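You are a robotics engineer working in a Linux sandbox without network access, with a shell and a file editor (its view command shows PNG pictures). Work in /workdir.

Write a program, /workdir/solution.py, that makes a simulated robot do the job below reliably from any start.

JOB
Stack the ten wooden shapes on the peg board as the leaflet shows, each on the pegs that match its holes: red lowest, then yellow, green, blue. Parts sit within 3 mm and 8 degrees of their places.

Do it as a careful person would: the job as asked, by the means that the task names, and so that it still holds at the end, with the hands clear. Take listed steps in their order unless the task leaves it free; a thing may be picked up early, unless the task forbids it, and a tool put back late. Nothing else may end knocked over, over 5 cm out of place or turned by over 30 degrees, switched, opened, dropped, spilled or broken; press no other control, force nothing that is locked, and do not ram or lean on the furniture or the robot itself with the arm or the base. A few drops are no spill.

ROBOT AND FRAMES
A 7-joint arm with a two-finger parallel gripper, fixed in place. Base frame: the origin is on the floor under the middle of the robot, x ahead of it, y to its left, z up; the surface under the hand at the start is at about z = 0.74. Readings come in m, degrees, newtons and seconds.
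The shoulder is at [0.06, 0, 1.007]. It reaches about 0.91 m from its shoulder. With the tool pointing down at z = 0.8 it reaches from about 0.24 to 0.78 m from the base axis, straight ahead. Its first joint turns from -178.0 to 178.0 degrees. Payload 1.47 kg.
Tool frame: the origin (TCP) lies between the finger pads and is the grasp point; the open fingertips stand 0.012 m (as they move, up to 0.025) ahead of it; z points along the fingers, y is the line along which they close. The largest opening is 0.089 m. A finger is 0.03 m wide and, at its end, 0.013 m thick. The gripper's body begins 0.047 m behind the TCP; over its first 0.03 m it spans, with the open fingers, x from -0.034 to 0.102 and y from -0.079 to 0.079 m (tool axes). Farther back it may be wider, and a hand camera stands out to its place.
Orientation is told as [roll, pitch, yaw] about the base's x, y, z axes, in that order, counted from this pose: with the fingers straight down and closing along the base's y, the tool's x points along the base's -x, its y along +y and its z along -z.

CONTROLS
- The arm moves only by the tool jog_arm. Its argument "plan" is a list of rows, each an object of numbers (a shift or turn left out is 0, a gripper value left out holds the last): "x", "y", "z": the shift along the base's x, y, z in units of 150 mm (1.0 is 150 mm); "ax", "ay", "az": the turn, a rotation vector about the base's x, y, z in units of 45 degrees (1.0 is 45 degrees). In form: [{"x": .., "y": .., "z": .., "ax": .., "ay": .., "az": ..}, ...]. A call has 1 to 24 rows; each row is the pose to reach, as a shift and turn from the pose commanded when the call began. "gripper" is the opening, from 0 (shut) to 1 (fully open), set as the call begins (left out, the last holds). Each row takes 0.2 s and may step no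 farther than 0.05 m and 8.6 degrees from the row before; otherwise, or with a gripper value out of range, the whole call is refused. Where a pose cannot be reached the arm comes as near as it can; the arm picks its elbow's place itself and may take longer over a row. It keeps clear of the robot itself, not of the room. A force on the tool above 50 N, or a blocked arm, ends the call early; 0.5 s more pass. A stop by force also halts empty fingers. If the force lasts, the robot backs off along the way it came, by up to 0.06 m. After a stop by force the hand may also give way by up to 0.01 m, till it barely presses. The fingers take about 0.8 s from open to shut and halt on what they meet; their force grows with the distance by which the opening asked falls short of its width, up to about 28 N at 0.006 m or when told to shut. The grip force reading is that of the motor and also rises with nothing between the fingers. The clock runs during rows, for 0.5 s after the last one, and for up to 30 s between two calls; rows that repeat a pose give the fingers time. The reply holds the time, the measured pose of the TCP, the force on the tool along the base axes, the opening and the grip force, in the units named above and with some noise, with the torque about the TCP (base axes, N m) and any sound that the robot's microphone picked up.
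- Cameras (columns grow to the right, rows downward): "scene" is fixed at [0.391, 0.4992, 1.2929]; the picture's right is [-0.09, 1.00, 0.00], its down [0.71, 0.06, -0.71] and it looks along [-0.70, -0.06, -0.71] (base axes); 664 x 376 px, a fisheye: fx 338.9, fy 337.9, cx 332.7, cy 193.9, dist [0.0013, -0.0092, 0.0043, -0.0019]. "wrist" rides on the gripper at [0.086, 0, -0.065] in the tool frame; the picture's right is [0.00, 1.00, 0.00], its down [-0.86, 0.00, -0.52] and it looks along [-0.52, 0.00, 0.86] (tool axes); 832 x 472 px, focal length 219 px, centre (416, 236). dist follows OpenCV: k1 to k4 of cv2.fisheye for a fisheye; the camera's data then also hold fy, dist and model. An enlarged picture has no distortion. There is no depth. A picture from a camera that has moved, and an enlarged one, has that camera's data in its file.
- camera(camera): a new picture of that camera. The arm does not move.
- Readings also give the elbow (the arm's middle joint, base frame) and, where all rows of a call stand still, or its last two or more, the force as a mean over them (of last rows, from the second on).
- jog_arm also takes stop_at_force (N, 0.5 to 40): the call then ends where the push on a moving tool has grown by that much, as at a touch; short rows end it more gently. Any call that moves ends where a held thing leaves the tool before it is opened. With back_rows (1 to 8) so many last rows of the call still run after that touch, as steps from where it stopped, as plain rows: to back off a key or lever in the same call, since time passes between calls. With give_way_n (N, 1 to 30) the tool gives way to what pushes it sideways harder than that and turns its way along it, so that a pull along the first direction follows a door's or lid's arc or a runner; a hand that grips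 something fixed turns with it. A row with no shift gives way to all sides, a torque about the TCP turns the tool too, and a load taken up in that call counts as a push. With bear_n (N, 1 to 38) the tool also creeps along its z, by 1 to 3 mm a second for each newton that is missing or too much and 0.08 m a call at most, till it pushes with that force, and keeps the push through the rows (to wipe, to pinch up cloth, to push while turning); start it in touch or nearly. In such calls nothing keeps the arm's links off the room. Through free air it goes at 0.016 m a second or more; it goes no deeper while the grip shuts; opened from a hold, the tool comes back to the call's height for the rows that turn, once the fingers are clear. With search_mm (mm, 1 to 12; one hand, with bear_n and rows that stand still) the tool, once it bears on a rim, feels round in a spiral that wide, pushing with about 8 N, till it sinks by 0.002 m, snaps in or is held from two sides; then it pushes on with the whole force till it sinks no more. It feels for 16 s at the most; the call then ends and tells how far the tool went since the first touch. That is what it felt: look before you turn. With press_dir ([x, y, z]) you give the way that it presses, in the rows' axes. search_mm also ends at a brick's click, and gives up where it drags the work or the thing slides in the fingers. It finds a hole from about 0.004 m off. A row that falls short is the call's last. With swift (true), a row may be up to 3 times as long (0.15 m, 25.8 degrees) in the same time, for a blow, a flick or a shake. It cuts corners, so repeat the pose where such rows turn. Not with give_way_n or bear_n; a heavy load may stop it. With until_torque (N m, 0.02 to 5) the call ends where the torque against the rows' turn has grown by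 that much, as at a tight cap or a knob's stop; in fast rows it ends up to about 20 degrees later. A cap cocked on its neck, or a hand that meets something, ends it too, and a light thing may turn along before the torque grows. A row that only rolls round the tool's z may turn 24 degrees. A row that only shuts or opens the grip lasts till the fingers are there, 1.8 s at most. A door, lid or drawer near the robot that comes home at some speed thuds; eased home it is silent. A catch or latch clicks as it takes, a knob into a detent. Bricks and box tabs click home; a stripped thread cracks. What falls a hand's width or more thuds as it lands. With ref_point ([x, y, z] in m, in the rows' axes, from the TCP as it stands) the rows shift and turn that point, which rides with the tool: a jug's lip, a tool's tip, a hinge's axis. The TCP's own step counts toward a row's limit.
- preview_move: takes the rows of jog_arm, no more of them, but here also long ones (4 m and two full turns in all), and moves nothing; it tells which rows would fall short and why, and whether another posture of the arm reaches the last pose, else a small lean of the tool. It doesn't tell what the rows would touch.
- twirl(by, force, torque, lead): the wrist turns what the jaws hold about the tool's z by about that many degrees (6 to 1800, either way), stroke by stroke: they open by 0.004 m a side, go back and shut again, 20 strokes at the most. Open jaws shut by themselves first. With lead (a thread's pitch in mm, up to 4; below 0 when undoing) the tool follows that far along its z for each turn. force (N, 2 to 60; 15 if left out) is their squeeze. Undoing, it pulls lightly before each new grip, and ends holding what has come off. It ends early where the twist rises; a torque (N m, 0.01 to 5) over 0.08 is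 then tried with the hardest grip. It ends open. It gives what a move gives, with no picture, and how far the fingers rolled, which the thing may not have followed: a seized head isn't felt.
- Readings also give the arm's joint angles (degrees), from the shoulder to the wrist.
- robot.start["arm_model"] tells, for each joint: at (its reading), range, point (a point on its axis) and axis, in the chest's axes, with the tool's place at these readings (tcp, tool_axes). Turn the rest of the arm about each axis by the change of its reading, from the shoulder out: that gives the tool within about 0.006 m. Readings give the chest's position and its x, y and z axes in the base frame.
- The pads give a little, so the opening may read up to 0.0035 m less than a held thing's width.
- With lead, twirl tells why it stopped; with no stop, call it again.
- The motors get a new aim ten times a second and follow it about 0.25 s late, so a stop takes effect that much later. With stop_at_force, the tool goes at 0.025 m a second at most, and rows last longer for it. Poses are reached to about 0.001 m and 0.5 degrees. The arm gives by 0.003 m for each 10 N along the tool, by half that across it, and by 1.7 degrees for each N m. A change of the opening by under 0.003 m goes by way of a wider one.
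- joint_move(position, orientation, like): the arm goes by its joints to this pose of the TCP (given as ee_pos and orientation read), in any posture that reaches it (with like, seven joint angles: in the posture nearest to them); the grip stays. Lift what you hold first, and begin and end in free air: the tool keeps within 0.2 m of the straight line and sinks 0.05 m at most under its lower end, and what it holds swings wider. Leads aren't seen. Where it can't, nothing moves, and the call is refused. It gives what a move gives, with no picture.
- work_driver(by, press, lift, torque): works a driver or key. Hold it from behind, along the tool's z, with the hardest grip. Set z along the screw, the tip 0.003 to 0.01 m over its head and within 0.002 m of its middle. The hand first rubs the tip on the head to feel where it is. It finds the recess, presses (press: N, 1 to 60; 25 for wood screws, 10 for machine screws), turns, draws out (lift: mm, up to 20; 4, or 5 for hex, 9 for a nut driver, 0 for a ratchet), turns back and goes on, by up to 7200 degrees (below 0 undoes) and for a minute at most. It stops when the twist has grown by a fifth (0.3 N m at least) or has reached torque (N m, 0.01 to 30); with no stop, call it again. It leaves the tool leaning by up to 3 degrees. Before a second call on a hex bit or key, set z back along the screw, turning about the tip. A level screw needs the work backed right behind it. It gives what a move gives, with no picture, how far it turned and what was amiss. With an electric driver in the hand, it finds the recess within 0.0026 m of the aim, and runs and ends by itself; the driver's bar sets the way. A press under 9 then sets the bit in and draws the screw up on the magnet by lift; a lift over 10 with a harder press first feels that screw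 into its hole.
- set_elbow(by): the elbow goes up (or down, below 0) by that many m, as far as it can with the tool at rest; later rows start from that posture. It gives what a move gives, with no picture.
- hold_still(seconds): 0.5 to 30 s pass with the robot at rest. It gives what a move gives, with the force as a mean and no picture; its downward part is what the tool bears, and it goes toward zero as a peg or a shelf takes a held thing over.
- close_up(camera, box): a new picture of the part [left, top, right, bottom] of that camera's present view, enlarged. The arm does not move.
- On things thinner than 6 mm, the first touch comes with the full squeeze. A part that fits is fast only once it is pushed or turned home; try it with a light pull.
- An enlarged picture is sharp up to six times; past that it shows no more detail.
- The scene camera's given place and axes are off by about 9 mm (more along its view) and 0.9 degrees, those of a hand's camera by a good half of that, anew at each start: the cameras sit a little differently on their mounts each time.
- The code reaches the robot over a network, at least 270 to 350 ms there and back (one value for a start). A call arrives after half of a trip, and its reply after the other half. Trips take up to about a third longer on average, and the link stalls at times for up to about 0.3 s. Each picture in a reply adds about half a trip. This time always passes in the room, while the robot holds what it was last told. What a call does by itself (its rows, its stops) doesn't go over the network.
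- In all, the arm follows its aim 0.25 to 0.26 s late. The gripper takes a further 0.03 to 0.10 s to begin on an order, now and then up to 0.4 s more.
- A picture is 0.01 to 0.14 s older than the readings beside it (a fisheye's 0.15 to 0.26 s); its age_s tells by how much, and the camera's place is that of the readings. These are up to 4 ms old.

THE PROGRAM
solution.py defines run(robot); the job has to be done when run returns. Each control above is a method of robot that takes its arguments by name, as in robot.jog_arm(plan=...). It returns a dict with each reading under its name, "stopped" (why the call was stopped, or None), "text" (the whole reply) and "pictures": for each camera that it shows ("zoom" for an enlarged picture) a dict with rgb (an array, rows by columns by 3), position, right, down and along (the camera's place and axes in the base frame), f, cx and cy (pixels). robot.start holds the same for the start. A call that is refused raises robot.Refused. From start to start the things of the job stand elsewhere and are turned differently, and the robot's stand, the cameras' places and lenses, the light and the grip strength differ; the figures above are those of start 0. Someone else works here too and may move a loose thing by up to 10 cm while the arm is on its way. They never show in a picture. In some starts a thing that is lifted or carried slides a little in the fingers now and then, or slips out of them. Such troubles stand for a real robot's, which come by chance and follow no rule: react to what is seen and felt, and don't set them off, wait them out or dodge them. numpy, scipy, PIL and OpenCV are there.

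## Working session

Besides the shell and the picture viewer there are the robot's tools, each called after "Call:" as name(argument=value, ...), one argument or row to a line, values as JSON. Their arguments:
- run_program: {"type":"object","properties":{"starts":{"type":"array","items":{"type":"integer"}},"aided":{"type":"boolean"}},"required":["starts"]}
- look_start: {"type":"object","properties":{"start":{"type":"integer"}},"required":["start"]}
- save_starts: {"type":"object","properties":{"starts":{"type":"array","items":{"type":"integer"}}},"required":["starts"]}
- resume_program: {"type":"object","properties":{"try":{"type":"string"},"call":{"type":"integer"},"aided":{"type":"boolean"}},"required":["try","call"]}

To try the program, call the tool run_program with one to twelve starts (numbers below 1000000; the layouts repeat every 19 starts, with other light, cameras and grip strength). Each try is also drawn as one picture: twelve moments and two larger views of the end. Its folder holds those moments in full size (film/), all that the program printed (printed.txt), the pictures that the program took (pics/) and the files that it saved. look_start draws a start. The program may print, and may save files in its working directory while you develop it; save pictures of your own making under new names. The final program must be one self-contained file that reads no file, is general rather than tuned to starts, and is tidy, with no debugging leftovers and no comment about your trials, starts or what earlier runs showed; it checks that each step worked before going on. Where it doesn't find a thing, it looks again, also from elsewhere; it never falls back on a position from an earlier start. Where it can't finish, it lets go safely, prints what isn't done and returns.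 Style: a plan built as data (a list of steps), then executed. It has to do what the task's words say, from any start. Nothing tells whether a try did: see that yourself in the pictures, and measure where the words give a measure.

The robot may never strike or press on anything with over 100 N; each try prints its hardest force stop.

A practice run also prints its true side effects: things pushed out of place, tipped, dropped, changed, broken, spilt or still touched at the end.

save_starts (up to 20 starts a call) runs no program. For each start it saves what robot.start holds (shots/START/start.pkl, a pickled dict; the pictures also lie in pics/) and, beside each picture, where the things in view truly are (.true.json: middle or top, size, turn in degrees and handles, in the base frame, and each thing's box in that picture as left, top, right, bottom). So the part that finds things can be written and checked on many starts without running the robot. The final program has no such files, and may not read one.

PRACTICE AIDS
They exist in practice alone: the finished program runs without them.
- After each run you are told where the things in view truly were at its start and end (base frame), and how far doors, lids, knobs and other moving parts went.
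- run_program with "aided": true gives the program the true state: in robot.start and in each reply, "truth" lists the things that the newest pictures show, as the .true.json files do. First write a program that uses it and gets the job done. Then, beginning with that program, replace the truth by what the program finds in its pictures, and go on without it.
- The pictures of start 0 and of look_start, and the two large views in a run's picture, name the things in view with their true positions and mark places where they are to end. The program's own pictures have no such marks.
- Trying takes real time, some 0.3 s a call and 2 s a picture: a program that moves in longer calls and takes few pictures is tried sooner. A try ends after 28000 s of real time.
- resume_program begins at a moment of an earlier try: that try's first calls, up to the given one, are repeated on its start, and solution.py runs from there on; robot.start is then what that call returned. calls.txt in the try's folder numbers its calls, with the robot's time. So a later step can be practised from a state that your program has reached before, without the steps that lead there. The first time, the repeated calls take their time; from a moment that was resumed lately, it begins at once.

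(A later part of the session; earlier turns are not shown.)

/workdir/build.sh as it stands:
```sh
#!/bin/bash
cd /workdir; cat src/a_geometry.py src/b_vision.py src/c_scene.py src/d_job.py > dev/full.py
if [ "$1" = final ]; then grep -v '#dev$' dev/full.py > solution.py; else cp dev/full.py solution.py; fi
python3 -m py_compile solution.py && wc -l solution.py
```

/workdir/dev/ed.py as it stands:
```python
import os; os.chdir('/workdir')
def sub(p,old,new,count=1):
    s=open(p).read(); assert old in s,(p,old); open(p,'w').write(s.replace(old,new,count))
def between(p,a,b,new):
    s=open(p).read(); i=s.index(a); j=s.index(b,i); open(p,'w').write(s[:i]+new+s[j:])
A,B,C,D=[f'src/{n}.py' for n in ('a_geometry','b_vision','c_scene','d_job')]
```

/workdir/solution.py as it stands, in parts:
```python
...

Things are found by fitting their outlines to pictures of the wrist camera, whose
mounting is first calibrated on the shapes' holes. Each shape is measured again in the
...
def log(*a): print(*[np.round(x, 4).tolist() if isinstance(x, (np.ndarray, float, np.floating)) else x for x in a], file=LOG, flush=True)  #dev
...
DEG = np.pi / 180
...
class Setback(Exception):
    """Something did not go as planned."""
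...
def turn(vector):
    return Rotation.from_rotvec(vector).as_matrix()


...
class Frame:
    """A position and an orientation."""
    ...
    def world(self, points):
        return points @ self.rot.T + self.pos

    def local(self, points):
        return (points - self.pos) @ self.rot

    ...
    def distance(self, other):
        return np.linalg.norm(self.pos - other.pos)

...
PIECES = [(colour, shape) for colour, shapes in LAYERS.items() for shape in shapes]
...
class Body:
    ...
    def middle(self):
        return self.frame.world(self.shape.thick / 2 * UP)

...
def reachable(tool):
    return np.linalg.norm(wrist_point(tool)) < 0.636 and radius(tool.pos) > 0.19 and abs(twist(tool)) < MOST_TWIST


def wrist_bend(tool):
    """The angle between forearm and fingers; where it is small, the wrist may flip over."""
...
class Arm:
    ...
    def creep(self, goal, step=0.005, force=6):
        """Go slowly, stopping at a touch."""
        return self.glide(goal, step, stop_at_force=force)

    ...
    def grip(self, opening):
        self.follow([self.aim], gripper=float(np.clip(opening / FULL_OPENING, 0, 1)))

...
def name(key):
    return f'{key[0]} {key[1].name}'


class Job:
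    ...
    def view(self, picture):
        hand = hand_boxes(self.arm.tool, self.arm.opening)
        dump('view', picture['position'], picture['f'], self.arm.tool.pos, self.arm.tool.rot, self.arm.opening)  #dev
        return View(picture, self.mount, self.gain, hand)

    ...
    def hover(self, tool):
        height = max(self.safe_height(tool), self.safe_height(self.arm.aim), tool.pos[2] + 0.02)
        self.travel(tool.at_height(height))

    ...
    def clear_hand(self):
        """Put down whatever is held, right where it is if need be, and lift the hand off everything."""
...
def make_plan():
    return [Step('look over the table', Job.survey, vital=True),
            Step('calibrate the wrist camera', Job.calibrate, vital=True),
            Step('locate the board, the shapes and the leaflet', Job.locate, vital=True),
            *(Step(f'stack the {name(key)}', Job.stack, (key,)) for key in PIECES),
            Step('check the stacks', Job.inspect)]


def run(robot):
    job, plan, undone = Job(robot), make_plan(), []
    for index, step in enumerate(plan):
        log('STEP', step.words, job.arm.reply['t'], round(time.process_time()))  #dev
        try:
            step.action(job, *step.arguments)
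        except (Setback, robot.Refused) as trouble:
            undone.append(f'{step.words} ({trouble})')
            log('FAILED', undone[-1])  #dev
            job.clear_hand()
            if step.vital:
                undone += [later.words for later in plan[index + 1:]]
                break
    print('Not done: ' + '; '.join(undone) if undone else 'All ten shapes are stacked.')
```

```bash
cd /workdir && cat src/c_scene.py
```

```text
# ---------------------------------------------------------------- planning

CRUISE = 0.145          # the tool's height over the table between places
LEAST_GAP = 0.0015      # between the hand and anything else
RELEASE = 0.012         # how much the fingers open to let go
SQUEEZE = 0.008         # how much narrower than a piece they are told to close
LEANS = (0, 12, 20, 27, 33, 39, 45, 52)     # degrees from upright at which the hand may grip


def path(waypoints, step=0.04):
    """Tool frames through waypoints in polar form, close enough together to be rows of a move."""
    frames = []
    for a, b in zip(waypoints, waypoints[1:]):
        length = np.linalg.norm((b - a)[:3] * [1, max(a[0], b[0]), 1])
        angle = np.hypot(b[1] - a[1] + b[3] - a[3], np.linalg.norm(b[4:] - a[4:]))
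        rows = int(max(length / step, angle / (7.5 * DEG))) + 1
        frames += [from_polar(a + (b - a) * (i + 1) / rows) for i in range(rows)]
    return frames


def clearance(tool, parts, points):
    """The least distance between hand or wrist and some points; below zero where they lie in it."""
    wrist = np.linalg.norm(points - SHOULDER - wrist_point(tool), axis=1).min(initial=1.0) - 0.065
    local = tool.local(points)
    local = local[(abs(local) < 0.17).all(1)]
    local[:, 1] = abs(local[:, 1])
    beyond = np.maximum(parts[:, None, 0] - local, local - parts[:, None, 1])
    distance = np.linalg.norm(np.maximum(beyond, 0), axis=2) + np.minimum(beyond.max(2), 0)
    return min(wrist, distance.min(initial=0.05))


def lowest(tool, parts):
    """The height of the hand's lowest corner."""
    x, y, z = tool.rot[2]
    return tool.pos[2] + (parts * [x, -abs(y), z]).min(1).sum(1).min()


def laying(held, parts):
    """The tool's frame that lays a held piece on the origin, as flat as the hand can lean."""
    tool = min((hand_pose(np.zeros(3), 0, lean) for lean in np.arange(-20, LEANS[-1] + 1) * DEG),
               key=lambda tool: (tool @ held.frame).tilt)
    bottom = min(tool.world(held.rims())[:, 2].min(), lowest(tool, parts) - 0.001)
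    return Frame((*-tool.world(held.middle)[:2], -bottom), tool.rot)


@dataclass
class Grasp:
    tool: Frame
    before: Frame       # where the fingers are still clear of the piece
    width: float
    opening: float
    direct: bool        # the piece can go onto its pegs as it is then held
    cost: float


class Scene:
    """What is known of the things on the table, and where the hand can go among them."""

    def __init__(self):
        self.table = 0.74
        self.board = None
        self.leaflet = None
        self.loose = {}
        self.stacked = []
        self.ground = []        # places where things have stood: the table is free between them

    def note(self, piece):
        """Take a sighting in place of those that it contradicts, unless it is a doubtful one."""
        rivals = [key for key, other in self.loose.items()
                  if key == piece.key or other.frame.distance(piece.frame) < 0.028]
        if piece.score > 0.8 or all(key == piece.key and self.loose[key].frame.distance(piece.frame) < 0.028
                                    for key in rivals):
            self.loose = {key: other for key, other in self.loose.items() if key not in rivals} | {piece.key: piece}
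            if piece.score > 0.8 and all(np.linalg.norm(piece.frame.pos - place) > 0.03 for place in self.ground):
                self.ground.append(piece.frame.pos)

    def seat(self, key):
        """A piece as it lies once it is stacked."""
        colour, shape = key
        height = BOARD.thick + list(LAYERS).index(colour) * THICK
        return Body(colour, shape, self.board.frame @ Frame((shape.station, 0, height)))

    def lies_flat(self, piece):
        return piece.frame.tilt < 8 * DEG and abs(piece.middle[2] - self.table - THICK / 2) < 0.004

    def levelled(self, piece):
        """A piece as it would lie flat on the table."""
        frame = piece.facing(piece.middle + UP).frame
        return replace(piece, frame=Frame((*piece.middle[:2], self.table), yawed(frame.yaw)))

    def pieces(self, but=None):
        return [piece for piece in [*self.loose.values(), *map(self.seat, self.stacked)] if piece.key != but]

    def leaflet_boxes(self):
        if self.leaflet is None:
            return []
        sheet = self.leaflet @ Frame(rot=turn([np.pi / 2 - LEAFLET_LEAN, 0, 0]))
        return [Box(sheet, (-LEAFLET_WIDTH / 2, 0, -0.002), (LEAFLET_WIDTH / 2, LEAFLET_LENGTH, 0))]

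    def board_boxes(self):
        """The board's top face, which hides the table under it."""
        return [Box(self.board.frame, (-0.165, -0.043, BOARD.thick - 0.002), (0.165, 0.043, BOARD.thick))] \
            if self.board else []

    def peg_boxes(self):
        return [Box(self.board.frame, (*(foot - PEG_RADIUS), 0), (*(foot + PEG_RADIUS), top)) for foot, top in PEGS]

    def leaflet_points(self, margin=0.02):
        """Points on the leaflet and its prop, grown by a margin."""
        if self.leaflet is None:
            return np.zeros((0, 3))
        half = LEAFLET_WIDTH / 2 + margin
        x, up = grid(np.linspace(-half, half, 47), np.linspace(0, 1, 30)).T
        back, z = LEAFLET_LENGTH * np.sin(LEAFLET_LEAN), (LEAFLET_LENGTH * np.cos(LEAFLET_LEAN)) * up
        return self.leaflet.world(np.r_[np.c_[x, back * up - margin, z],
                                        np.c_[x, LEAFLET_DEPTH + (back - LEAFLET_DEPTH) * up + margin, z]])

    def obstacles(self, but=None):
        """Points on everything that the hand has to keep off."""
        face = lift(grid(np.linspace(-0.16, 0.16, 33), np.linspace(-0.04, 0.04, 9)), BOARD.thick)
        pegs = [lift(foot + ring(PEG_RADIUS, 6), z) for foot, top in PEGS
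                for z in np.arange(top + 0.001, BOARD.thick, -0.01)]
        return np.concatenate([self.board.rims(), self.board.frame.world(np.concatenate([face, *pegs])),
                               self.leaflet_points(), *(piece.rims() for piece in self.pieces(but))])

    def fence(self):
        """The area that is known to hold nothing but the job's things."""
        return hull([SHOULDER, *self.ground, *(self.board.rims()[::8] if self.board else ())])

    def overhang(self, tool, fence):
        """How far the hand sticks out of the fence, towards walls and other people's things."""
        corners = [(-0.036, 0.079, -0.06), (-0.036, -0.079, -0.06), (0.13, 0.04, -0.09), (0.13, -0.04, -0.09)]
        return max(outside(fence, corner) for corner in tool.world(np.array(corners)))

    def lookout(self, side, fallback):
        """Radius and bearing of a safe place over the right (-1), middle (0) or left (1) of the things."""
        places = sorted(self.ground, key=bearing) or [fallback]
        middle = np.mean(places, 0)
        place = middle + 0.7 * abs(side) * (places[-1 if side > 0 else 0] - middle)
        return np.clip(radius(place), 0.3, 0.45), bearing(place)

    def route(self, start, goal):
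        """The best of a direct way, a way nearer to the robot, and one that turns over the middle."""
        middle = np.array(self.lookout(0, from_polar(start).pos))
        ways = [[start, goal],
                [start, *(np.r_[min(end[0], 0.5), end[1:]] for end in (start, goal)), goal],
                [start, *(np.r_[middle, end[2:]] for end in (start, goal)), goal]]
        points, fence, parts = self.leaflet_points(), self.fence(), hand_parts(0.03, FULL_OPENING)

        def cost(frames):
            gap = min(clearance(tool, parts, points) for tool in frames)
            overhang = max(self.overhang(tool, fence) for tool in frames)
            bend = min(map(wrist_bend, frames))
            return (300 * max(0, 0.005 - gap) + 30 * max(0, overhang - 0.07) + 3 * max(0, 25 * DEG - bend)
                    + 0.01 * len(frames))

        return min(map(path, ways), key=cost)

    def best_setting(self, held, coming_from, points):
        """The best tool frame for seating a piece that is held so: cost, frame and release height."""
        seat, fence, options = self.seat(held.key).frame, self.fence(), []
        width = np.ptp(held.rims()[:, 1])
        parts = hand_parts(width, width + RELEASE)
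        for angle in np.arange(0, 2 * np.pi - 0.01, held.shape.symmetry):
            tool = seat @ Frame(rot=yawed(angle)) @ held.frame.inverse()
            if reachable(tool) and reachable(tool.at_height(self.table + CRUISE)):
                for short in (0.0007, 0.003, 0.005, 0.007, 0.010, 0.014, 0.018):
                    if clearance(tool.raised(short), parts, points) > LEAST_GAP:
                        across = abs(tool.rot[:, 1] @ self.board.frame.rot[:, 0])
                        cost = (150 * short + 0.4 * across + 30 * max(0, self.overhang(tool, fence) - 0.06)
                                + 0.1 * twist(tool) ** 2 + 0.15 * abs(twist(tool) - twist(coming_from)))
                        options.append((cost, tool, short))
                        break
        return min(options, key=lambda option: option[0], default=None)

    def grasps(self, piece):
        """Ways to grip a piece by its rim that the arm can reach."""
        shape, flat = piece.shape, self.lies_flat(piece)
        for heading in np.arange(24) * 15 * DEG:
            closing = np.array([np.sin(heading), -np.cos(heading)])
            across = piece.frame.rot[:, :2] @ closing
            if abs(across[2]) > 0.55:
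                continue
            back = (UP - across[2] * across) / np.sqrt(1 - across[2] ** 2)
            extent = shape.outline @ closing
            ends = [shape.outline[abs(extent - end) < 2e-4].mean(0) for end in (extent.min(), extent.max())]
            contact = piece.frame.world(np.r_[np.mean(ends, 0), THICK / 2])
            standoff = ((piece.rims() - contact) @ back).max() + 0.014
            aligned = abs(wrap(heading, shape.flats)) < DEG
            width = np.ptp(extent) if aligned else np.ptp(shape.outline, axis=0).min()
            for lean, shallow in product(np.array(LEANS) * DEG, (False, True)):
                rot = np.c_[np.cross(back, across), across, -back] @ turn([0, lean, 0])
                corner = rot @ [-0.015 * min(1, lean / (20 * DEG)), 0, fingertip(width)]
                tool = Frame(contact - corner - (0 if shallow else 0.004 if lean else 0.005) * back, rot)
                if reachable(tool) and reachable(tool.at_height(self.table + CRUISE)):
                    for spare in (0.018, 0.010):
                        yield Grasp(tool, Frame(tool.pos + standoff * back, rot), width,
                                    min(np.ptp(extent) + spare, FULL_OPENING),
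                                    flat and aligned and not lean and not shallow,
                                    0.3 * (spare < 0.018) + (not aligned) + 1.5 * shallow
                                    + 5 * lean + 2 * abs(across[2]))

    def best_grasp(self, piece, coming_from):
        points, fence, options = self.obstacles(but=piece.key), self.fence(), []
        for grasp in self.grasps(piece):
            tool, parts = grasp.tool, hand_parts(grasp.width, grasp.opening)
            gap = min(clearance(tool, parts, points), clearance(grasp.before, parts, points))
            if min(gap, lowest(tool, parts) - self.table) < LEAST_GAP:
                continue
            held = replace(piece, frame=tool.inverse() @ piece.frame)
            setting = self.best_setting(held, tool, points) if grasp.direct else None
            cost = (grasp.cost + 150 * max(0, 0.008 - gap) + 40 * max(0, self.overhang(tool, fence) - 0.06)
                    + 0.1 * twist(tool) ** 2 + 0.15 * abs(twist(tool) - twist(coming_from))
                    + (setting[0] if setting else 4))
            options.append(replace(grasp, direct=setting is not None, cost=cost))
            options[-1].info = np.array([cost, gap, self.overhang(tool, fence), twist(tool) / DEG])  #dev
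        if not options:
            raise Setback('there is no way to grip it')
        return min(options, key=lambda grasp: grasp.cost)

    def free_spot(self, held, tool):
        """A tool frame that sets the held piece down where it is easy to grip again."""
        points, fence, options = self.obstacles(but=held.key), self.fence(), []
        among = hull(self.ground + list(self.board.rims()))
        parts = hand_parts(0.03, FULL_OPENING)
        over = laying(held, parts)
        for out, towards in grid(np.arange(0.32, 0.65, 0.02), np.arange(-60, 140, 3) * DEG):
            place = (*(SHOULDER + yawed(towards) @ [out, 0, 0])[:2], self.table)
            room = np.linalg.norm(points[:, :2] - place[:2], axis=1).min()
            if room < 0.042 or outside(among, place) > -0.01:
                continue
            for wound in np.arange(-3, 4) * 30 * DEG:
                goal = Frame(place, yawed(towards + twist(tool) + wound)) @ over
                gap = clearance(goal, parts, points)
                if gap > LEAST_GAP and reachable(goal) and reachable(goal.at_height(self.table + CRUISE)):
                    options.append((100 * max(0, 0.075 - room) + 100 * max(0, 0.01 - gap)
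                                    + 30 * max(0, self.overhang(goal, fence) - 0.06)
                                    + 6 * max(0, 35 * DEG - wrist_bend(goal))
                                    + goal.distance(tool) + 0.1 * abs(wound), goal))
        if not options:
            raise Setback('there is no free place to set it down')
        return min(options, key=lambda option: option[0])[1]


# ---------------------------------------------------------------- moving

class Arm:
    """Moves the tool, keeping track of the pose that it was last told to reach."""

    def __init__(self, robot):
        self.robot = robot
        self.read(robot.start)
        self.aim = self.tool

    def read(self, reply):
        rot = Rotation.from_euler('xyz', reply['orientation'], degrees=True).as_matrix()
        self.tool = Frame(reply['ee_pos'], rot @ np.diag([-1.0, 1.0, -1.0]))
        self.opening = reply['grip_width']
        self.force = np.array(reply['contact_force'])
        self.elbow = np.array(reply['elbow'])
        self.joints = np.array(reply['joint angles']) * DEG
        self.stopped = reply.get('stopped')
        self.reply = reply  #dev

    def polar(self):
        """The aim in polar form, with its twist on the side that the wrist is wound to."""
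        polar = to_polar(self.aim)
        polar[3] = wrap(polar[3] + self.joints[6]) - self.joints[6]
        return polar

    def follow(self, frames, **options):
        """Go through these frames; tells whether the tool got to the last."""
        for first in range(0, len(frames), 20):
            part = frames[first:first + 20]
            rows = [np.r_[(frame.pos - self.aim.pos) / 0.15,
                          Rotation.from_matrix(frame.rot @ self.aim.rot.T).as_rotvec() / (45 * DEG)] for frame in part]
            plan = [dict(zip(('x', 'y', 'z', 'ax', 'ay', 'az'), row.tolist())) for row in rows]
            self.read(self.robot.jog_arm(plan=plan, **options))
            r = self.reply; log('   jog', r['t'], len(part), options, self.tool, 'err', np.round((self.tool.pos - part[-1].pos) * 1e3, 1), round(self.tool.angle(part[-1]) / DEG, 1), 'F', r['contact_force'], 'w', r['grip_width'], r['finger_force'], 'J', [round(j) for j in r['joint angles']], 'E', np.round(self.elbow, 2), (r['stopped'] or '')[:150], [l for l in r['text'].split('\n') if 'sound' in l or 'heard' in l or 'reach' in l] or '')  #dev
            if self.stopped or self.tool.distance(part[-1]) > 0.006 or self.tool.angle(part[-1]) > 3 * DEG:
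                self.aim = self.tool
                return False
            self.aim = Frame(0.7 * part[-1].pos + 0.3 * self.tool.pos, part[-1].rot)
        return True

    def persist(self, move):
        """Make a move, and once more if it fell short without touching anything."""
        return move() or not self.stopped and move()

    def glide(self, goal, step=0.04, **options):
        return self.follow(path([self.polar(), to_polar(goal)], step), **options)

    def creep(self, goal, step=0.005, force=6):
        """Go slowly, stopping at a touch."""
        return self.glide(goal, step, stop_at_force=force)

    def ease_down(self, goal):
        """Come down to a frame in short steps, each of which takes out the error of the last."""
        for height in (0.012, 0.008, 0.004, 0.0):
            if not self.creep(goal.raised(height), 0.02):
                return False
            self.aim = self.tool
        return True

    def nudge_down(self, z, step):
        """Go straight down to a height; after a touch go on from where it has pushed the tool."""
        for _ in range(4):
            before = self.tool.pos[2]
            if self.creep(self.aim.at_height(z), step, force=10):
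                return True
            if before - self.tool.pos[2] < 0.0003:
                break
        return False

    def grip(self, opening):
        self.follow([self.aim], gripper=float(np.clip(opening / FULL_OPENING, 0, 1)))

    def tangled(self):
        """Whether the upper arm has wound itself up or the wrist has flipped over."""
        return abs(self.joints[2]) > 60 * DEG or abs(self.joints[4]) > 120 * DEG or self.joints[5] < 0

    def untangle(self, goal):
        """Go by the joints to a frame in free air, as near to the plain posture as there is a way."""
        angles = Rotation.from_matrix(goal.rot @ np.diag([-1.0, 1.0, -1.0])).as_euler('xyz', degrees=True)
        plain = np.array([bearing(goal.pos) / DEG, 0, 0, 113, 0, 67, -twist(goal) / DEG])
        for share in (1.0, 0.5, 1.0, 0.5, 1.0):
            like = share * plain + (1 - share) * self.joints / DEG
            with suppress(self.robot.Refused):
                self.read(self.robot.joint_move(position=goal.pos.tolist(), orientation=angles.tolist(),
                                                like=like.tolist()))
            log('   untangle', goal, self.tool, self.joints / DEG, self.stopped)  #dev
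            self.aim = self.tool
            if self.stopped or not self.tangled():
                return

    def tuck_elbow(self):
        """Bring the elbow back up if it has wandered sideways, where a wall may be."""
        x, y, _ = wrist_point(self.tool)
        if abs((yawed(-np.arctan2(y, x)) @ (self.elbow - SHOULDER))[1]) > 0.07:
            log('   elbow', self.elbow)  #dev
            self.read(self.robot.set_elbow(by=0.15))
            self.aim = self.tool
            log('   elbow now', self.elbow, self.tool, self.joints / DEG, self.stopped)  #dev
```

```bash
cd /workdir && ./build.sh && cat dev/show.sh && sed -n 1,80p dev/lib.py
```

```text
1480 solution.py
#!/bin/bash
# show.sh run pattern before after
grep -m${5:-1} -B${3:-6} -A${4:-0} "$2" /workdir/runs/$1*/log.txt | sed 's/ E \[[^]]*\]//; s/np.float64//g; s/, / /g' | cut -c1-${W:-210}
import sys,os,glob,pickle,time,re,json; os.chdir('/workdir'); sys.path.insert(0,'/workdir/dev')
from measure import load
exec(''.join(open(f'src/{n}.py').read() for n in ('a_geometry','b_vision','c_scene','d_job')).replace("open('log.txt', 'w')","sys.stdout").replace("'dump.pkl'","'/dev/null'"))
np.set_printoptions(suppress=True,linewidth=200,precision=3)
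def parse_frame(t):
    a=[float(x) for x in re.findall(r'-?\d+\.?\d*(?:e-?\d+)?',t)]; return Frame(np.array(a[:3])/1e3,Rotation.from_euler('xyz',a[3:6],degrees=True).as_matrix())
SH={s.name:s for s in (*SHAPES,BOARD)}
def parse_body(l):
    m=re.search(r'(red|yellow|green|blue|wood) (\w+) (<.*?>)',l); return Body(m[1],SH[m[2]],parse_frame(m[3]))
class Run:
    def __init__(s,d):
        s.d=d=glob.glob(f'runs/{d}*')[0]; s.log=open(d+'/log.txt').read().split('\n')
        s.files=sorted(f for f in glob.glob(d+'/pics/*png') if 'scene' not in f); s.dump=[]
        f=open(d+'/dump.pkl','rb')
        while True:
            try: s.dump.append(pickle.load(f))
            except EOFError: break
        a=[float(x) for x in re.findall(r'-?\d+\.?\d*(?:e-?\d+)?',[l for l in s.log if l.startswith('calib')][-1])]
        s.mount=Frame(np.array(a[1:4])/1e3,turn(np.array(a[4:7])*DEG)); s.table=.74+a[7]/1e3
        s.gain=white_balance(load(s.files[0]),.74); s.vd=[x for x in s.dump if x[0]=='view']
    def view(s,i):
        d=s.vd[i]; v=View(load(s.files[i]),s.mount,s.gain,hand_boxes(Frame(d[3],d[4]),d[5])); v.tool=Frame(d[3],d[4]); return v
def overlay(v,bodies,size=460,pad=.012,solids=()):
    P=v.project(bodies[0].rims()); m=pad*v.focal/np.linalg.norm(bodies[0].middle-v.camera.pos); c=(P.min(0)+P.max(0))/2; h=(P.max(0)-P.min(0)).max()/2+m; k=size/2/h
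    im=cv2.warpAffine(np.uint8(np.clip(v.rgb[...,::-1]*255*1.15,0,255)),np.array([[k,0,size/2-k*c[0]],[0,k,size/2-k*c[1]]]),(size,size),flags=cv2.INTER_CUBIC)
    for b in bodies:
        L=b.frame.world(model_edges(b.shape,b.frame.local(v.camera.pos))[0]); L=L[v.sees(L,solids)]
        for p in (v.project(L)-c)*k+size/2: cv2.circle(im,tuple(np.round(p*8).astype(int).tolist()),10,(255,255,0),-1,cv2.LINE_AA,3)
    return im
def sheet(ims,n=3,f='dev/a.png'):
    ims=ims+[ims[0]*0]*(-len(ims)%n); cv2.imwrite(f,np.vstack([np.hstack(ims[i:i+n]) for i in range(0,len(ims),n)]))
```

Call:
run_program(
  starts=[48,35],
)

```text
start 48: the program ran to its end; ended at 857 s after 392 calls; force stops 0; side effects: none; picture: runs/014_start48/film.png
truly, at the start (base frame, m): peg board middle [0.215, 0.487, 0.788], turned -44.0 degrees; wooden circle middle [-0.062, 0.71, 0.748], turned -161.0 degrees; wooden oblong middle [0.285, 0.279, 0.748], turned -89.0 degrees; wooden oblong middle [0.477, 0.577, 0.748], turned 164.0 degrees; wooden triangle middle [0.455, 0.149, 0.748], turned 82.0 degrees; wooden triangle middle [0.296, 0.693, 0.748], turned -130.0 degrees; wooden triangle middle [0.508, 0.235, 0.748], turned -37.0 degrees; wooden square middle [0.316, 0.558, 0.748], turned 67.0 degrees; wooden square middle [0.579, 0.476, 0.748], turned 115.0 degrees; wooden square middle [0.403, 0.281, 0.748], turned -109.0 degrees; wooden square middle [0.497, 0.395, 0.748], turned -47.0 degrees
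truly, at the end (base frame, m): peg board middle [0.215, 0.487, 0.788], turned -44.0 degrees; wooden circle middle [0.125, 0.574, 0.771], turned -169.0 degrees; wooden oblong middle [0.182, 0.519, 0.771], turned -44.0 degrees; wooden oblong middle [0.182, 0.519, 0.787], turned -43.0 degrees; wooden triangle middle [0.236, 0.462, 0.771], turned 76.0 degrees; wooden triangle middle [0.247, 0.464, 0.787], turned -44.0 degrees; wooden triangle middle [0.247, 0.465, 0.803], turned -44.0 degrees; wooden square middle [0.306, 0.4, 0.771], turned 136.0 degrees; wooden square middle [0.305, 0.4, 0.787], turned 46.0 degrees; wooden square middle [0.306, 0.4, 0.803], turned -44.0 degrees; wooden square middle [0.305, 0.399, 0.819], turned -44.0 degrees
yellow oblong: it slipped out of the fingers
yellow square: the fingers did not close on it
yellow square: it slipped out of the fingers
blue square: it slipped out of the fingers
All ten shapes are stacked.

start 35: the program ran to its end; ended at 731 s after 335 calls; force stops 0; side effects: none; picture: runs/014_start35/film.png
truly, at the start (base frame, m): peg board middle [0.155, 0.417, 0.788], turned -60.0 degrees; wooden circle middle [0.194, 0.672, 0.748], turned 65.0 degrees; wooden oblong middle [0.341, 0.153, 0.748], turned -124.0 degrees; wooden oblong middle [0.332, 0.605, 0.748], turned 175.0 degrees; wooden triangle middle [0.451, 0.48, 0.748], turned 67.0 degrees; wooden triangle middle [0.19, 0.801, 0.748], turned 20.0 degrees; wooden triangle middle [0.377, 0.267, 0.748], turned 22.0 degrees; wooden square middle [-0.024, 0.695, 0.748], turned -176.0 degrees; wooden square middle [0.245, 0.543, 0.748], turned -115.0 degrees; wooden square middle [0.533, 0.382, 0.748], turned 8.0 degrees; wooden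 square middle [0.102, 0.694, 0.748], turned -44.0 degrees; shape stacker leaflet middle [0.507, 0.68, 0.873], turned -51.0 degrees
truly, at the end (base frame, m): peg board middle [0.156, 0.417, 0.788], turned -60.0 degrees; wooden circle middle [0.093, 0.525, 0.771], turned 99.0 degrees; wooden oblong middle [0.132, 0.456, 0.771], turned -60.0 degrees; wooden oblong middle [0.133, 0.457, 0.787], turned 120.0 degrees; wooden triangle middle [0.17, 0.387, 0.771], turned 60.0 degrees; wooden triangle middle [0.169, 0.387, 0.787], turned 60.0 degrees; wooden triangle middle [0.17, 0.386, 0.803], turned 60.0 degrees; wooden square middle [0.218, 0.307, 0.771], turned 120.0 degrees; wooden square middle [0.218, 0.307, 0.787], turned -60.0 degrees; wooden square middle [0.218, 0.308, 0.803], turned -60.0 degrees; wooden square middle [0.219, 0.307, 0.819], turned 30.0 degrees
yellow square: the arm did not get there (stopped in row 5: the force on the tool changed by as much as was asked; the commanded pose now lies on the row's line, as far along as the tool got)
blue square: it slipped out of the fingers
All ten shapes are stacked.
```

```bash
cd /workdir && for r in 014_start48 014_start35; do echo == $r; grep -E "SETBACK|examine|STEP|FAILED" runs/$r/log.txt | cut -c1-260; done; W=230 dev/show.sh 014_start48 "slipped" 7 0 4
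```

```text
== 014_start48
STEP look over the table 0.0 1
STEP calibrate the wrist camera 12.5 4
STEP locate the board, the shapes and the leaflet 26.9 11
STEP stack the red circle 26.9 20
STEP stack the red oblong 131.6 37
STEP stack the red triangle 178.3 45
STEP stack the red square 223.8 52
STEP stack the yellow oblong 270.5 61
SETBACK yellow oblong it slipped out of the fingers
  examine [0.4779, 0.575, 0.7477] 3 [yellow oblong <[478.2, 574.6, 739.3] [-6.0, 0.3, -28.6]> s=0.79 [], yellow triangle <[483.8, 570.1, 754.5] [-49.5, 46.0, 99.3]> s=0.56 [], yellow square <[474.3, 584.4, 738.2] [83.8, -38.7, 59.6]> s=0.58 []] 6 [0.4787, 0.57
  examine [0.4358, 0.5177, 0.7477] 3 [yellow oblong <[436.7, 518.0, 738.4] [-1.1, -0.1, -148.0]> s=0.92 [], yellow triangle <[440.8, 520.3, 738.3] [35.7, 47.2, -102.7]> s=0.63 [], yellow square <[432.7, 517.6, 736.5] [-58.5, 12.7, -58.5]> s=0.58 []] 1 [0.4368,
STEP stack the yellow triangle 417.0 88
STEP stack the yellow square 500.5 103
SETBACK yellow square the fingers did not close on it
  examine [0.6488, 0.4445, 0.7597] 3 [yellow square <[652.8, 437.6, 759.3] [-32.3, 77.1, 178.3]> s=0.56 []] 79 [0.6461, 0.4335, 0.7608]
  examine [0.4628, 0.4968, 0.7477] 3 [yellow square <[463.4, 496.6, 738.2] [0.9, 0.2, 160.8]> s=0.90 []] 1 [0.4634, 0.4967, 0.7462]
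SETBACK yellow square it slipped out of the fingers
  examine [0.4593, 0.4955, 0.7477] 3 [yellow square <[459.8, 495.5, 738.5] [0.8, -1.4, 71.6]> s=0.89 []] 2 [0.4599, 0.4952, 0.7465]
STEP stack the green triangle 676.2 137
STEP stack the green square 719.8 143
STEP stack the blue square 760.6 148
SETBACK blue square it slipped out of the fingers
  examine [0.5051, 0.4021, 0.7477] 3 [blue square <[505.2, 401.9, 738.4] [-1.1, -0.1, -40.2]> s=0.90 []] 1 [0.5053, 0.402, 0.7464]
STEP check the stacks 848.3 161
== 014_start35
STEP look over the table 0.0 1
STEP calibrate the wrist camera 12.6 5
STEP locate the board, the shapes and the leaflet 27.4 12
STEP stack the red circle 27.4 22
STEP stack the red oblong 92.3 35
  examine [0.3221, 0.1728, 0.7594] 3 [red oblong <[339.1, 153.3, 739.9] [-3.1, -0.3, -124.0]> s=0.94 [], red triangle <[341.1, 152.6, 738.0] [8.3, -31.9, 26.5]> s=0.61 [], red square <[344.7, 152.0, 736.8] [-49.9, 27.7, 152.5]> s=0.61 []] 3 [0.3395, 0.1531, 0.
STEP stack the red triangle 155.3 46
STEP stack the red square 198.3 52
STEP stack the yellow oblong 299.8 69
STEP stack the yellow triangle 341.0 76
STEP stack the yellow square 428.1 91
SETBACK yellow square the arm did not get there (stopped in row 5: the force on the tool changed by as much as was asked; the commanded pose now lies on the row's line, as far along as the tool got)
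  examine [0.1964, 0.5884, 0.7474] 3 [yellow square <[198.3, 588.2, 738.7] [0.8, -9.5, -12.7]> s=0.84 []] 10 [0.197, 0.5884, 0.7466]
  examine [0.1884, 0.6077, 0.7474] 3 [yellow square <[189.1, 607.6, 737.3] [0.8, 3.9, 78.7]> s=0.84 []] 4 [0.1893, 0.6081, 0.7453]
STEP stack the green triangle 562.5 122
STEP stack the green square 605.2 131
STEP stack the blue square 647.2 137
SETBACK blue square it slipped out of the fingers
  examine [0.1004, 0.6936, 0.7474] 3 [blue square <[100.7, 694.0, 739.0] [-0.1, 7.9, 139.1]> s=0.86 []] 8 [0.0999, 0.6947, 0.7469]
STEP check the stacks 722.8 145
  pick yellow oblong <[477.9 577.2 739.7] [-0.0 -0.0 163.5]> s=0.92 [1.0 1.0] <[477.6 576.5 772.5] [-180.0 -33.0 73.5]> 0.0317 0.0497 False [7.3418 0.0191 0.0712 19.3806]
   jog 279.6 1 {'gripper': 0.558426966292135} <[476.6 576.3 883.2] [180.0 -32.9 73.9]> err [-0.8 -0.2 -1.1] 0.1 F [0.6 -0.5 0.4] w 0.0497 0.1 J [36 36 20 96 5 19 -30]  
   jog 280.6 1 {} <[477.5 576.7 884.3] [-180.0 -32.9 73.3]> err [-0.1 0.2 -0.4] 0.2 F [0.3 -0.6 0.1] w 0.0497 0.1 J [36 36 19 96 5 19 -29]  
   jog 285.2 5 {'stop_at_force': 6} <[477.7 575.6 795.5] [180.0 -32.9 73.4]> err [0.1 -0.9 1.0] 0.1 F [0.0 -0.6 -0.3] w 0.0497 0.0 J [37 46 19 96 4 10 -31]  
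   jog 287.1 5 {'stop_at_force': 6} <[478.3 576.6 772.3] [180.0 -32.9 73.4]> err [0.7 0.1 -0.2] 0.1 F [0.0 0.9 0.8] w 0.0497 0.0 J [37 49 19 95 4 8 -31]  
   jog 289.1 1 {'gripper': 0.26629213483146075} <[478.3 576.6 772.7] [180.0 -32.9 73.4]> err [0.5 0.1 0.3] 0.1 F [1.0 -0.7 0.7] w 0.0318 27.3 J [37 49 19 95 4 8 -31]  
   jog 291.3 8 {} <[478.6 576.9 849.8] [179.8 -33.4 73.4]> err [0.6 0.4 -34.9] 0.5 F [0.0 0.3 1.1] w 0.0234 0.0 J [36 40 20 96 4 15 -29] stopped in row 7: the held thing left the tool; the commanded pose is now the measured one 
SETBACK yellow oblong it slipped out of the fingers
--
  pick yellow square <[462.7 496.7 739.7] [-0.0 -0.0 71.3]> s=0.90 [0.98 1.0] <[462.7 496.7 765.0] [180.0 0.0 161.3]> 0.0522 0.0702 True [0.7477 0.0338 0.0135 110.3764]
   jog 606.5 1 {'gripper': 0.7887640449438202} <[463.9 495.7 884.7] [-179.8 0.1 160.7]> err [0.4 -0.7 0.2] 0.2 F [1.2 -0.7 0.4] w 0.0705 0.0 J [46 38 7 77 -5 65 -107]  
   jog 607.7 1 {} <[462.6 496.4 884.7] [-179.8 0.1 161.2]> err [-0.1 -0.3 -0.0] 0.3 F [0.8 -0.4 -0.5] w 0.0705 0.0 J [46 38 7 78 -5 65 -108]  
   jog 612.5 5 {'stop_at_force': 6} <[462.0 496.5 786.1] [-179.8 0.1 161.2]> err [-0.7 -0.2 -0.9] 0.3 F [0.3 0.3 -0.1] w 0.0705 0.1 J [46 45 7 82 -6 53 -106]  
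   jog 614.4 5 {'stop_at_force': 6} <[462.7 497.6 765.7] [-179.8 0.1 161.2]> err [-0.0 0.9 0.7] 0.3 F [0.5 0.2 1.1] w 0.0705 0.0 J [46 47 7 82 -7 51 -106]  
   jog 616.3 1 {'gripper': 0.49662921348314604} <[462.2 497.1 765.4] [-179.8 0.1 161.2]> err [-0.5 0.1 0.2] 0.3 F [0.2 0.7 0.5] w 0.0523 27.1 J [46 47 7 82 -7 51 -106]  
   jog 618.6 8 {} <[462.7 496.8 850.8] [-179.9 -0.1 161.2]> err [0.1 -0.2 -33.9] 0.2 F [0.5 -0.6 0.5] w 0.0439 0.1 J [46 40 7 80 -5 61 -107] stopped in row 8: the held thing left the tool; the commanded pose is now the measured on
SETBACK yellow square it slipped out of the fingers
--
  pick blue square <[498.1 395.2 739.7] [-0.0 -0.0 43.4]> s=0.88 [1.0 1.0] <[498.1 395.2 765.0] [180.0 0.0 133.4]> 0.0522 0.0702 True [0.5791 0.0323 -0.0525 91.3829]
   jog 771.9 1 {'gripper': 0.7887640449438202} <[499.6 395.0 884.6] [-179.8 -0.2 133.8]> err [1.1 -0.5 -0.0] 0.5 F [0.2 -0.4 0.0] w 0.0704 0.1 J [52 28 -13 93 7 60 -96]  
   jog 773.0 1 {} <[497.6 395.7 884.2] [-179.8 -0.2 133.8]> err [-0.5 0.5 -0.5] 0.5 F [-1.2 0.5 -0.7] w 0.0704 0.0 J [53 28 -13 94 7 59 -96]  
   jog 777.7 5 {'stop_at_force': 6} <[498.4 394.1 786.4] [-179.7 -0.2 133.8]> err [0.3 -1.1 -0.6] 0.5 F [0.0 0.3 0.2] w 0.0704 0.0 J [52 36 -12 98 10 47 -98]  
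   jog 779.6 5 {'stop_at_force': 6} <[497.3 395.2 765.3] [-179.7 -0.2 133.8]> err [-0.8 -0.0 0.3] 0.5 F [0.1 0.8 -0.7] w 0.0704 0.1 J [52 38 -11 98 10 45 -98]  
   jog 781.6 1 {'gripper': 0.49662921348314604} <[497.3 395.2 765.5] [-179.8 -0.2 133.8]> err [-0.6 -0.0 0.4] 0.5 F [-0.3 -0.6 -0.7] w 0.0521 27.5 J [52 38 -11 98 10 45 -98]  
   jog 783.9 8 {} <[497.6 396.2 856.1] [179.9 -0.2 133.8]> err [-0.1 1.0 -28.6] 0.4 F [0.4 0.9 1.1] w 0.0442 0.0 J [51 30 -11 96 7 55 -96] stopped in row 8: the held thing left the tool; the commanded pose is now the measured one 
SETBACK blue square it slipped out of the fingers
```

```bash
cd /workdir && cat > dev/e3.py <<'EOF'
from ed import *
sub(C,"piece.frame.tilt < 8 * DEG and abs(","piece.frame.tilt < 14 * DEG and abs(")
EOF
PYTHONPATH=dev python3 dev/e3.py
cat > dev/drop_tail.py <<'EOF'


class DropJob(Job):
    dropped = set()
    rng = None

    def truth(self, key):
        pass

    def pick(self, piece):
        ok = super().pick(piece)
        if piece.key in self.dropped:
            return ok
        self.dropped.add(piece.key)
        arm, scene = self.arm, self.scene
        rng = self.rng
        mode = MODES[(PIECES.index(piece.key) + self.shift) % len(MODES)]
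        tool = arm.aim
        inhand = tool.world(self.held.middle) - tool.pos
        place, lean, z = piece.middle[:2], 0, 0.06
        if mode == 'tumble':
            lean, z = rng.uniform(35, 50), rng.uniform(0.05, 0.09)
        if mode == 'board':
            side = np.sign(scene.board.frame.local(piece.middle)[1])
            place = scene.board.frame.world(np.array([rng.uniform(-0.15, 0.15), side * rng.uniform(0.05, 0.062), 0]))[:2]
            z = 0.11
        if mode == 'piece':
            others = sorted(scene.loose.values(), key=lambda p: p.frame.distance(piece.frame))
            if others:
                a = rng.uniform(0, 6.28)
                place = others[0].middle[:2] + rng.uniform(0.022, 0.04) * np.array([np.cos(a), np.sin(a)])
            z = 0.05
        goal = Frame(np.r_[place - inhand[:2], scene.table + z + 0.02], tool.rot @ turn([0, lean * DEG, 0]))
        if not reachable(goal) or wrist_bend(goal) < 15 * DEG:
            goal = Frame(goal.pos, tool.rot @ turn([0, -0.5 * lean * DEG, 0]))
        log('DROP', name(piece.key), mode, goal)
        self.hover(goal)
        arm.creep(goal, 0.03)
        arm.grip(arm.opening + 0.02)
        self.held = None
        self.robot.hold_still(seconds=1)
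        raise Setback('dropped on purpose: ' + mode)

    def examine(self, key, place):
        piece = super().examine(key, place)
        reply = self.robot.camera(camera='wrist')
        for t in reply.get('truth', []):
            m = np.array(t.get('middle', t.get('top', [9, 9, 9])))
            if np.linalg.norm(m[:2] - place[:2]) < 0.06:
                log('  TRUTH', {k: v for k, v in t.items() if k != 'box'})
        self.view(reply['pictures']['wrist'])
        return piece


MODES = ['tumble', 'board', 'piece']


def run(robot):
    job, plan, undone = DropJob(robot), make_plan(), []
    job.shift = int(robot.start['ee_pos'][0] * 1e4) % 3
    job.rng = np.random.default_rng(int(abs(robot.start['ee_pos'][1]) * 1e4))
    for index, step in enumerate(plan):
        log('STEP', step.words, job.arm.reply['t'], round(time.process_time()))
        try:
            getattr(job, step.action.__name__)(*step.arguments)
        except (Setback, robot.Refused) as trouble:
            undone.append(f'{step.words} ({trouble})')
            log('FAILED', undone[-1])
            job.clear_hand()
            if step.vital:
                break
    print('Not done: ' + '; '.join(undone) if undone else 'All ten shapes are stacked.')
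EOF
./build.sh && cat dev/drop_tail.py >> solution.py && python3 -m py_compile solution.py
```

```text
1480 solution.py
```

Call:
run_program(
  starts=[0,2],
  aided=true,
)

```text
start 0: the program ran to its end; ended at 1181 s after 507 calls; force stops 0; side effects: none; picture: runs/015_start0/film.png
truly, at the start (base frame, m): peg board middle [0.315, 0.461, 0.788], turned -49.0 degrees; wooden circle middle [0.223, 0.716, 0.748], turned 93.0 degrees; wooden oblong middle [0.4, 0.577, 0.748], turned 140.0 degrees; wooden oblong middle [0.039, 0.587, 0.748], turned 135.0 degrees; wooden triangle middle [0.319, 0.623, 0.748], turned -133.0 degrees; wooden triangle middle [0.129, 0.678, 0.748], turned 72.0 degrees; wooden triangle middle [0.588, 0.121, 0.748], turned -29.0 degrees; wooden square middle [0.276, 0.814, 0.748], turned -33.0 degrees; wooden square middle [0.521, 0.318, 0.748], turned -71.0 degrees; wooden square middle [0.711, 0.254, 0.748], turned 169.0 degrees; wooden square middle [0.302, 0.317, 0.748], turned -24.0 degrees
truly, at the end (base frame, m): peg board middle [0.324, 0.452, 0.788], turned -51.0 degrees; wooden circle middle [0.245, 0.549, 0.771], turned 147.0 degrees; wooden oblong middle [0.295, 0.487, 0.771], turned -51.0 degrees; wooden oblong middle [0.295, 0.487, 0.787], turned -51.0 degrees; wooden triangle middle [0.349, 0.417, 0.771], turned -171.0 degrees; wooden triangle middle [0.343, 0.424, 0.787], turned 69.0 degrees; wooden triangle middle [0.343, 0.426, 0.803], turned -110.0 degrees; wooden square middle [0.325, 0.916, 0.748], turned -31.0 degrees; wooden square middle [0.521, 0.318, 0.748], turned -71.0 degrees; wooden square middle [0.711, 0.254, 0.748], turned 169.0 degrees; wooden square middle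 [0.304, 0.316, 0.748], turned -25.0 degrees; shape stacker leaflet middle [0.588, 0.717, 0.873], turned -47.0 degrees
red circle: dropped on purpose: tumble
red oblong: dropped on purpose: board
red triangle: the arm did not get there (stopped in row 5: the force on the tool changed by as much as was asked; the commanded pose now lies on the row's line, as far along as the tool got)
red triangle: the arm did not get there (None)
red square: dropped on purpose: tumble
red square: there is no way to grip it
red square: there is no way to grip it
red square: there is no way to grip it
red square: there is no way to grip it
red square: there is no way to grip it
red square: there is no way to grip it
red square: there is no way to grip it
red square: there is no way to grip it
red square: there is no way to grip it
yellow oblong: dropped on purpose: board
yellow triangle: dropped on purpose: piece
green triangle: dropped on purpose: board
green triangle: there is no way to grip it
Not done: stack the red square (every attempt failed); stack the yellow square (a shape that belongs under it is missing); stack the green square (a shape that belongs under it is missing); stack the blue square (a shape that belongs under it is missing)

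start 2: the program ran to its end; ended at 1294 s after 574 calls; force stops 0; side effects: none; picture: runs/015_start2/film.png
truly, at the start (base frame, m): peg board middle [0.275, 0.503, 0.788], turned 133.0 degrees; wooden circle middle [0.056, 0.614, 0.748], turned 41.0 degrees; wooden oblong middle [0.452, 0.452, 0.748], turned -136.0 degrees; wooden oblong middle [0.285, 0.748, 0.748], turned 129.0 degrees; wooden triangle middle [0.411, 0.592, 0.748], turned -72.0 degrees; wooden triangle middle [0.031, 0.721, 0.748], turned 78.0 degrees; wooden triangle middle [0.635, 0.284, 0.748], turned -122.0 degrees; wooden square middle [0.3, 0.639, 0.748], turned -51.0 degrees; wooden square middle [0.499, 0.321, 0.748], turned 73.0 degrees; wooden square middle [0.51, 0.531, 0.748], turned -66.0 degrees; wooden square middle [0.153, 0.466, 0.748], turned -174.0 degrees
truly, at the end (base frame, m): peg board middle [0.275, 0.502, 0.788], turned 133.0 degrees; wooden circle middle [0.361, 0.41, 0.771], turned -23.0 degrees; wooden oblong middle [0.305, 0.468, 0.771], turned 133.0 degrees; wooden oblong middle [0.306, 0.468, 0.787], turned -47.0 degrees; wooden triangle middle [0.248, 0.536, 0.771], turned 12.0 degrees; wooden triangle middle [0.247, 0.536, 0.787], turned -167.0 degrees; wooden triangle middle [0.255, 0.529, 0.803], turned -107.0 degrees; wooden square middle [0.19, 0.594, 0.771], turned -47.0 degrees; wooden square middle [0.19, 0.594, 0.787], turned -137.0 degrees; wooden square middle [0.189, 0.594, 0.803], turned -137.0 degrees; wooden square middle [0.189, 0.594, 0.819], turned -47.0 degrees
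red circle: dropped on purpose: piece
red oblong: dropped on purpose: tumble
red oblong: the fingers did not close on it
red triangle: dropped on purpose: board
red square: the arm did not get there (None)
yellow oblong: dropped on purpose: tumble
yellow triangle: dropped on purpose: board
yellow square: dropped on purpose: piece
green triangle: the arm did not get there (stopped in row 5: the arm was blocked (hand on something outside); the commanded pose is now the measured one)
green square: dropped on purpose: board
blue square: dropped on purpose: piece
All ten shapes are stacked.
```

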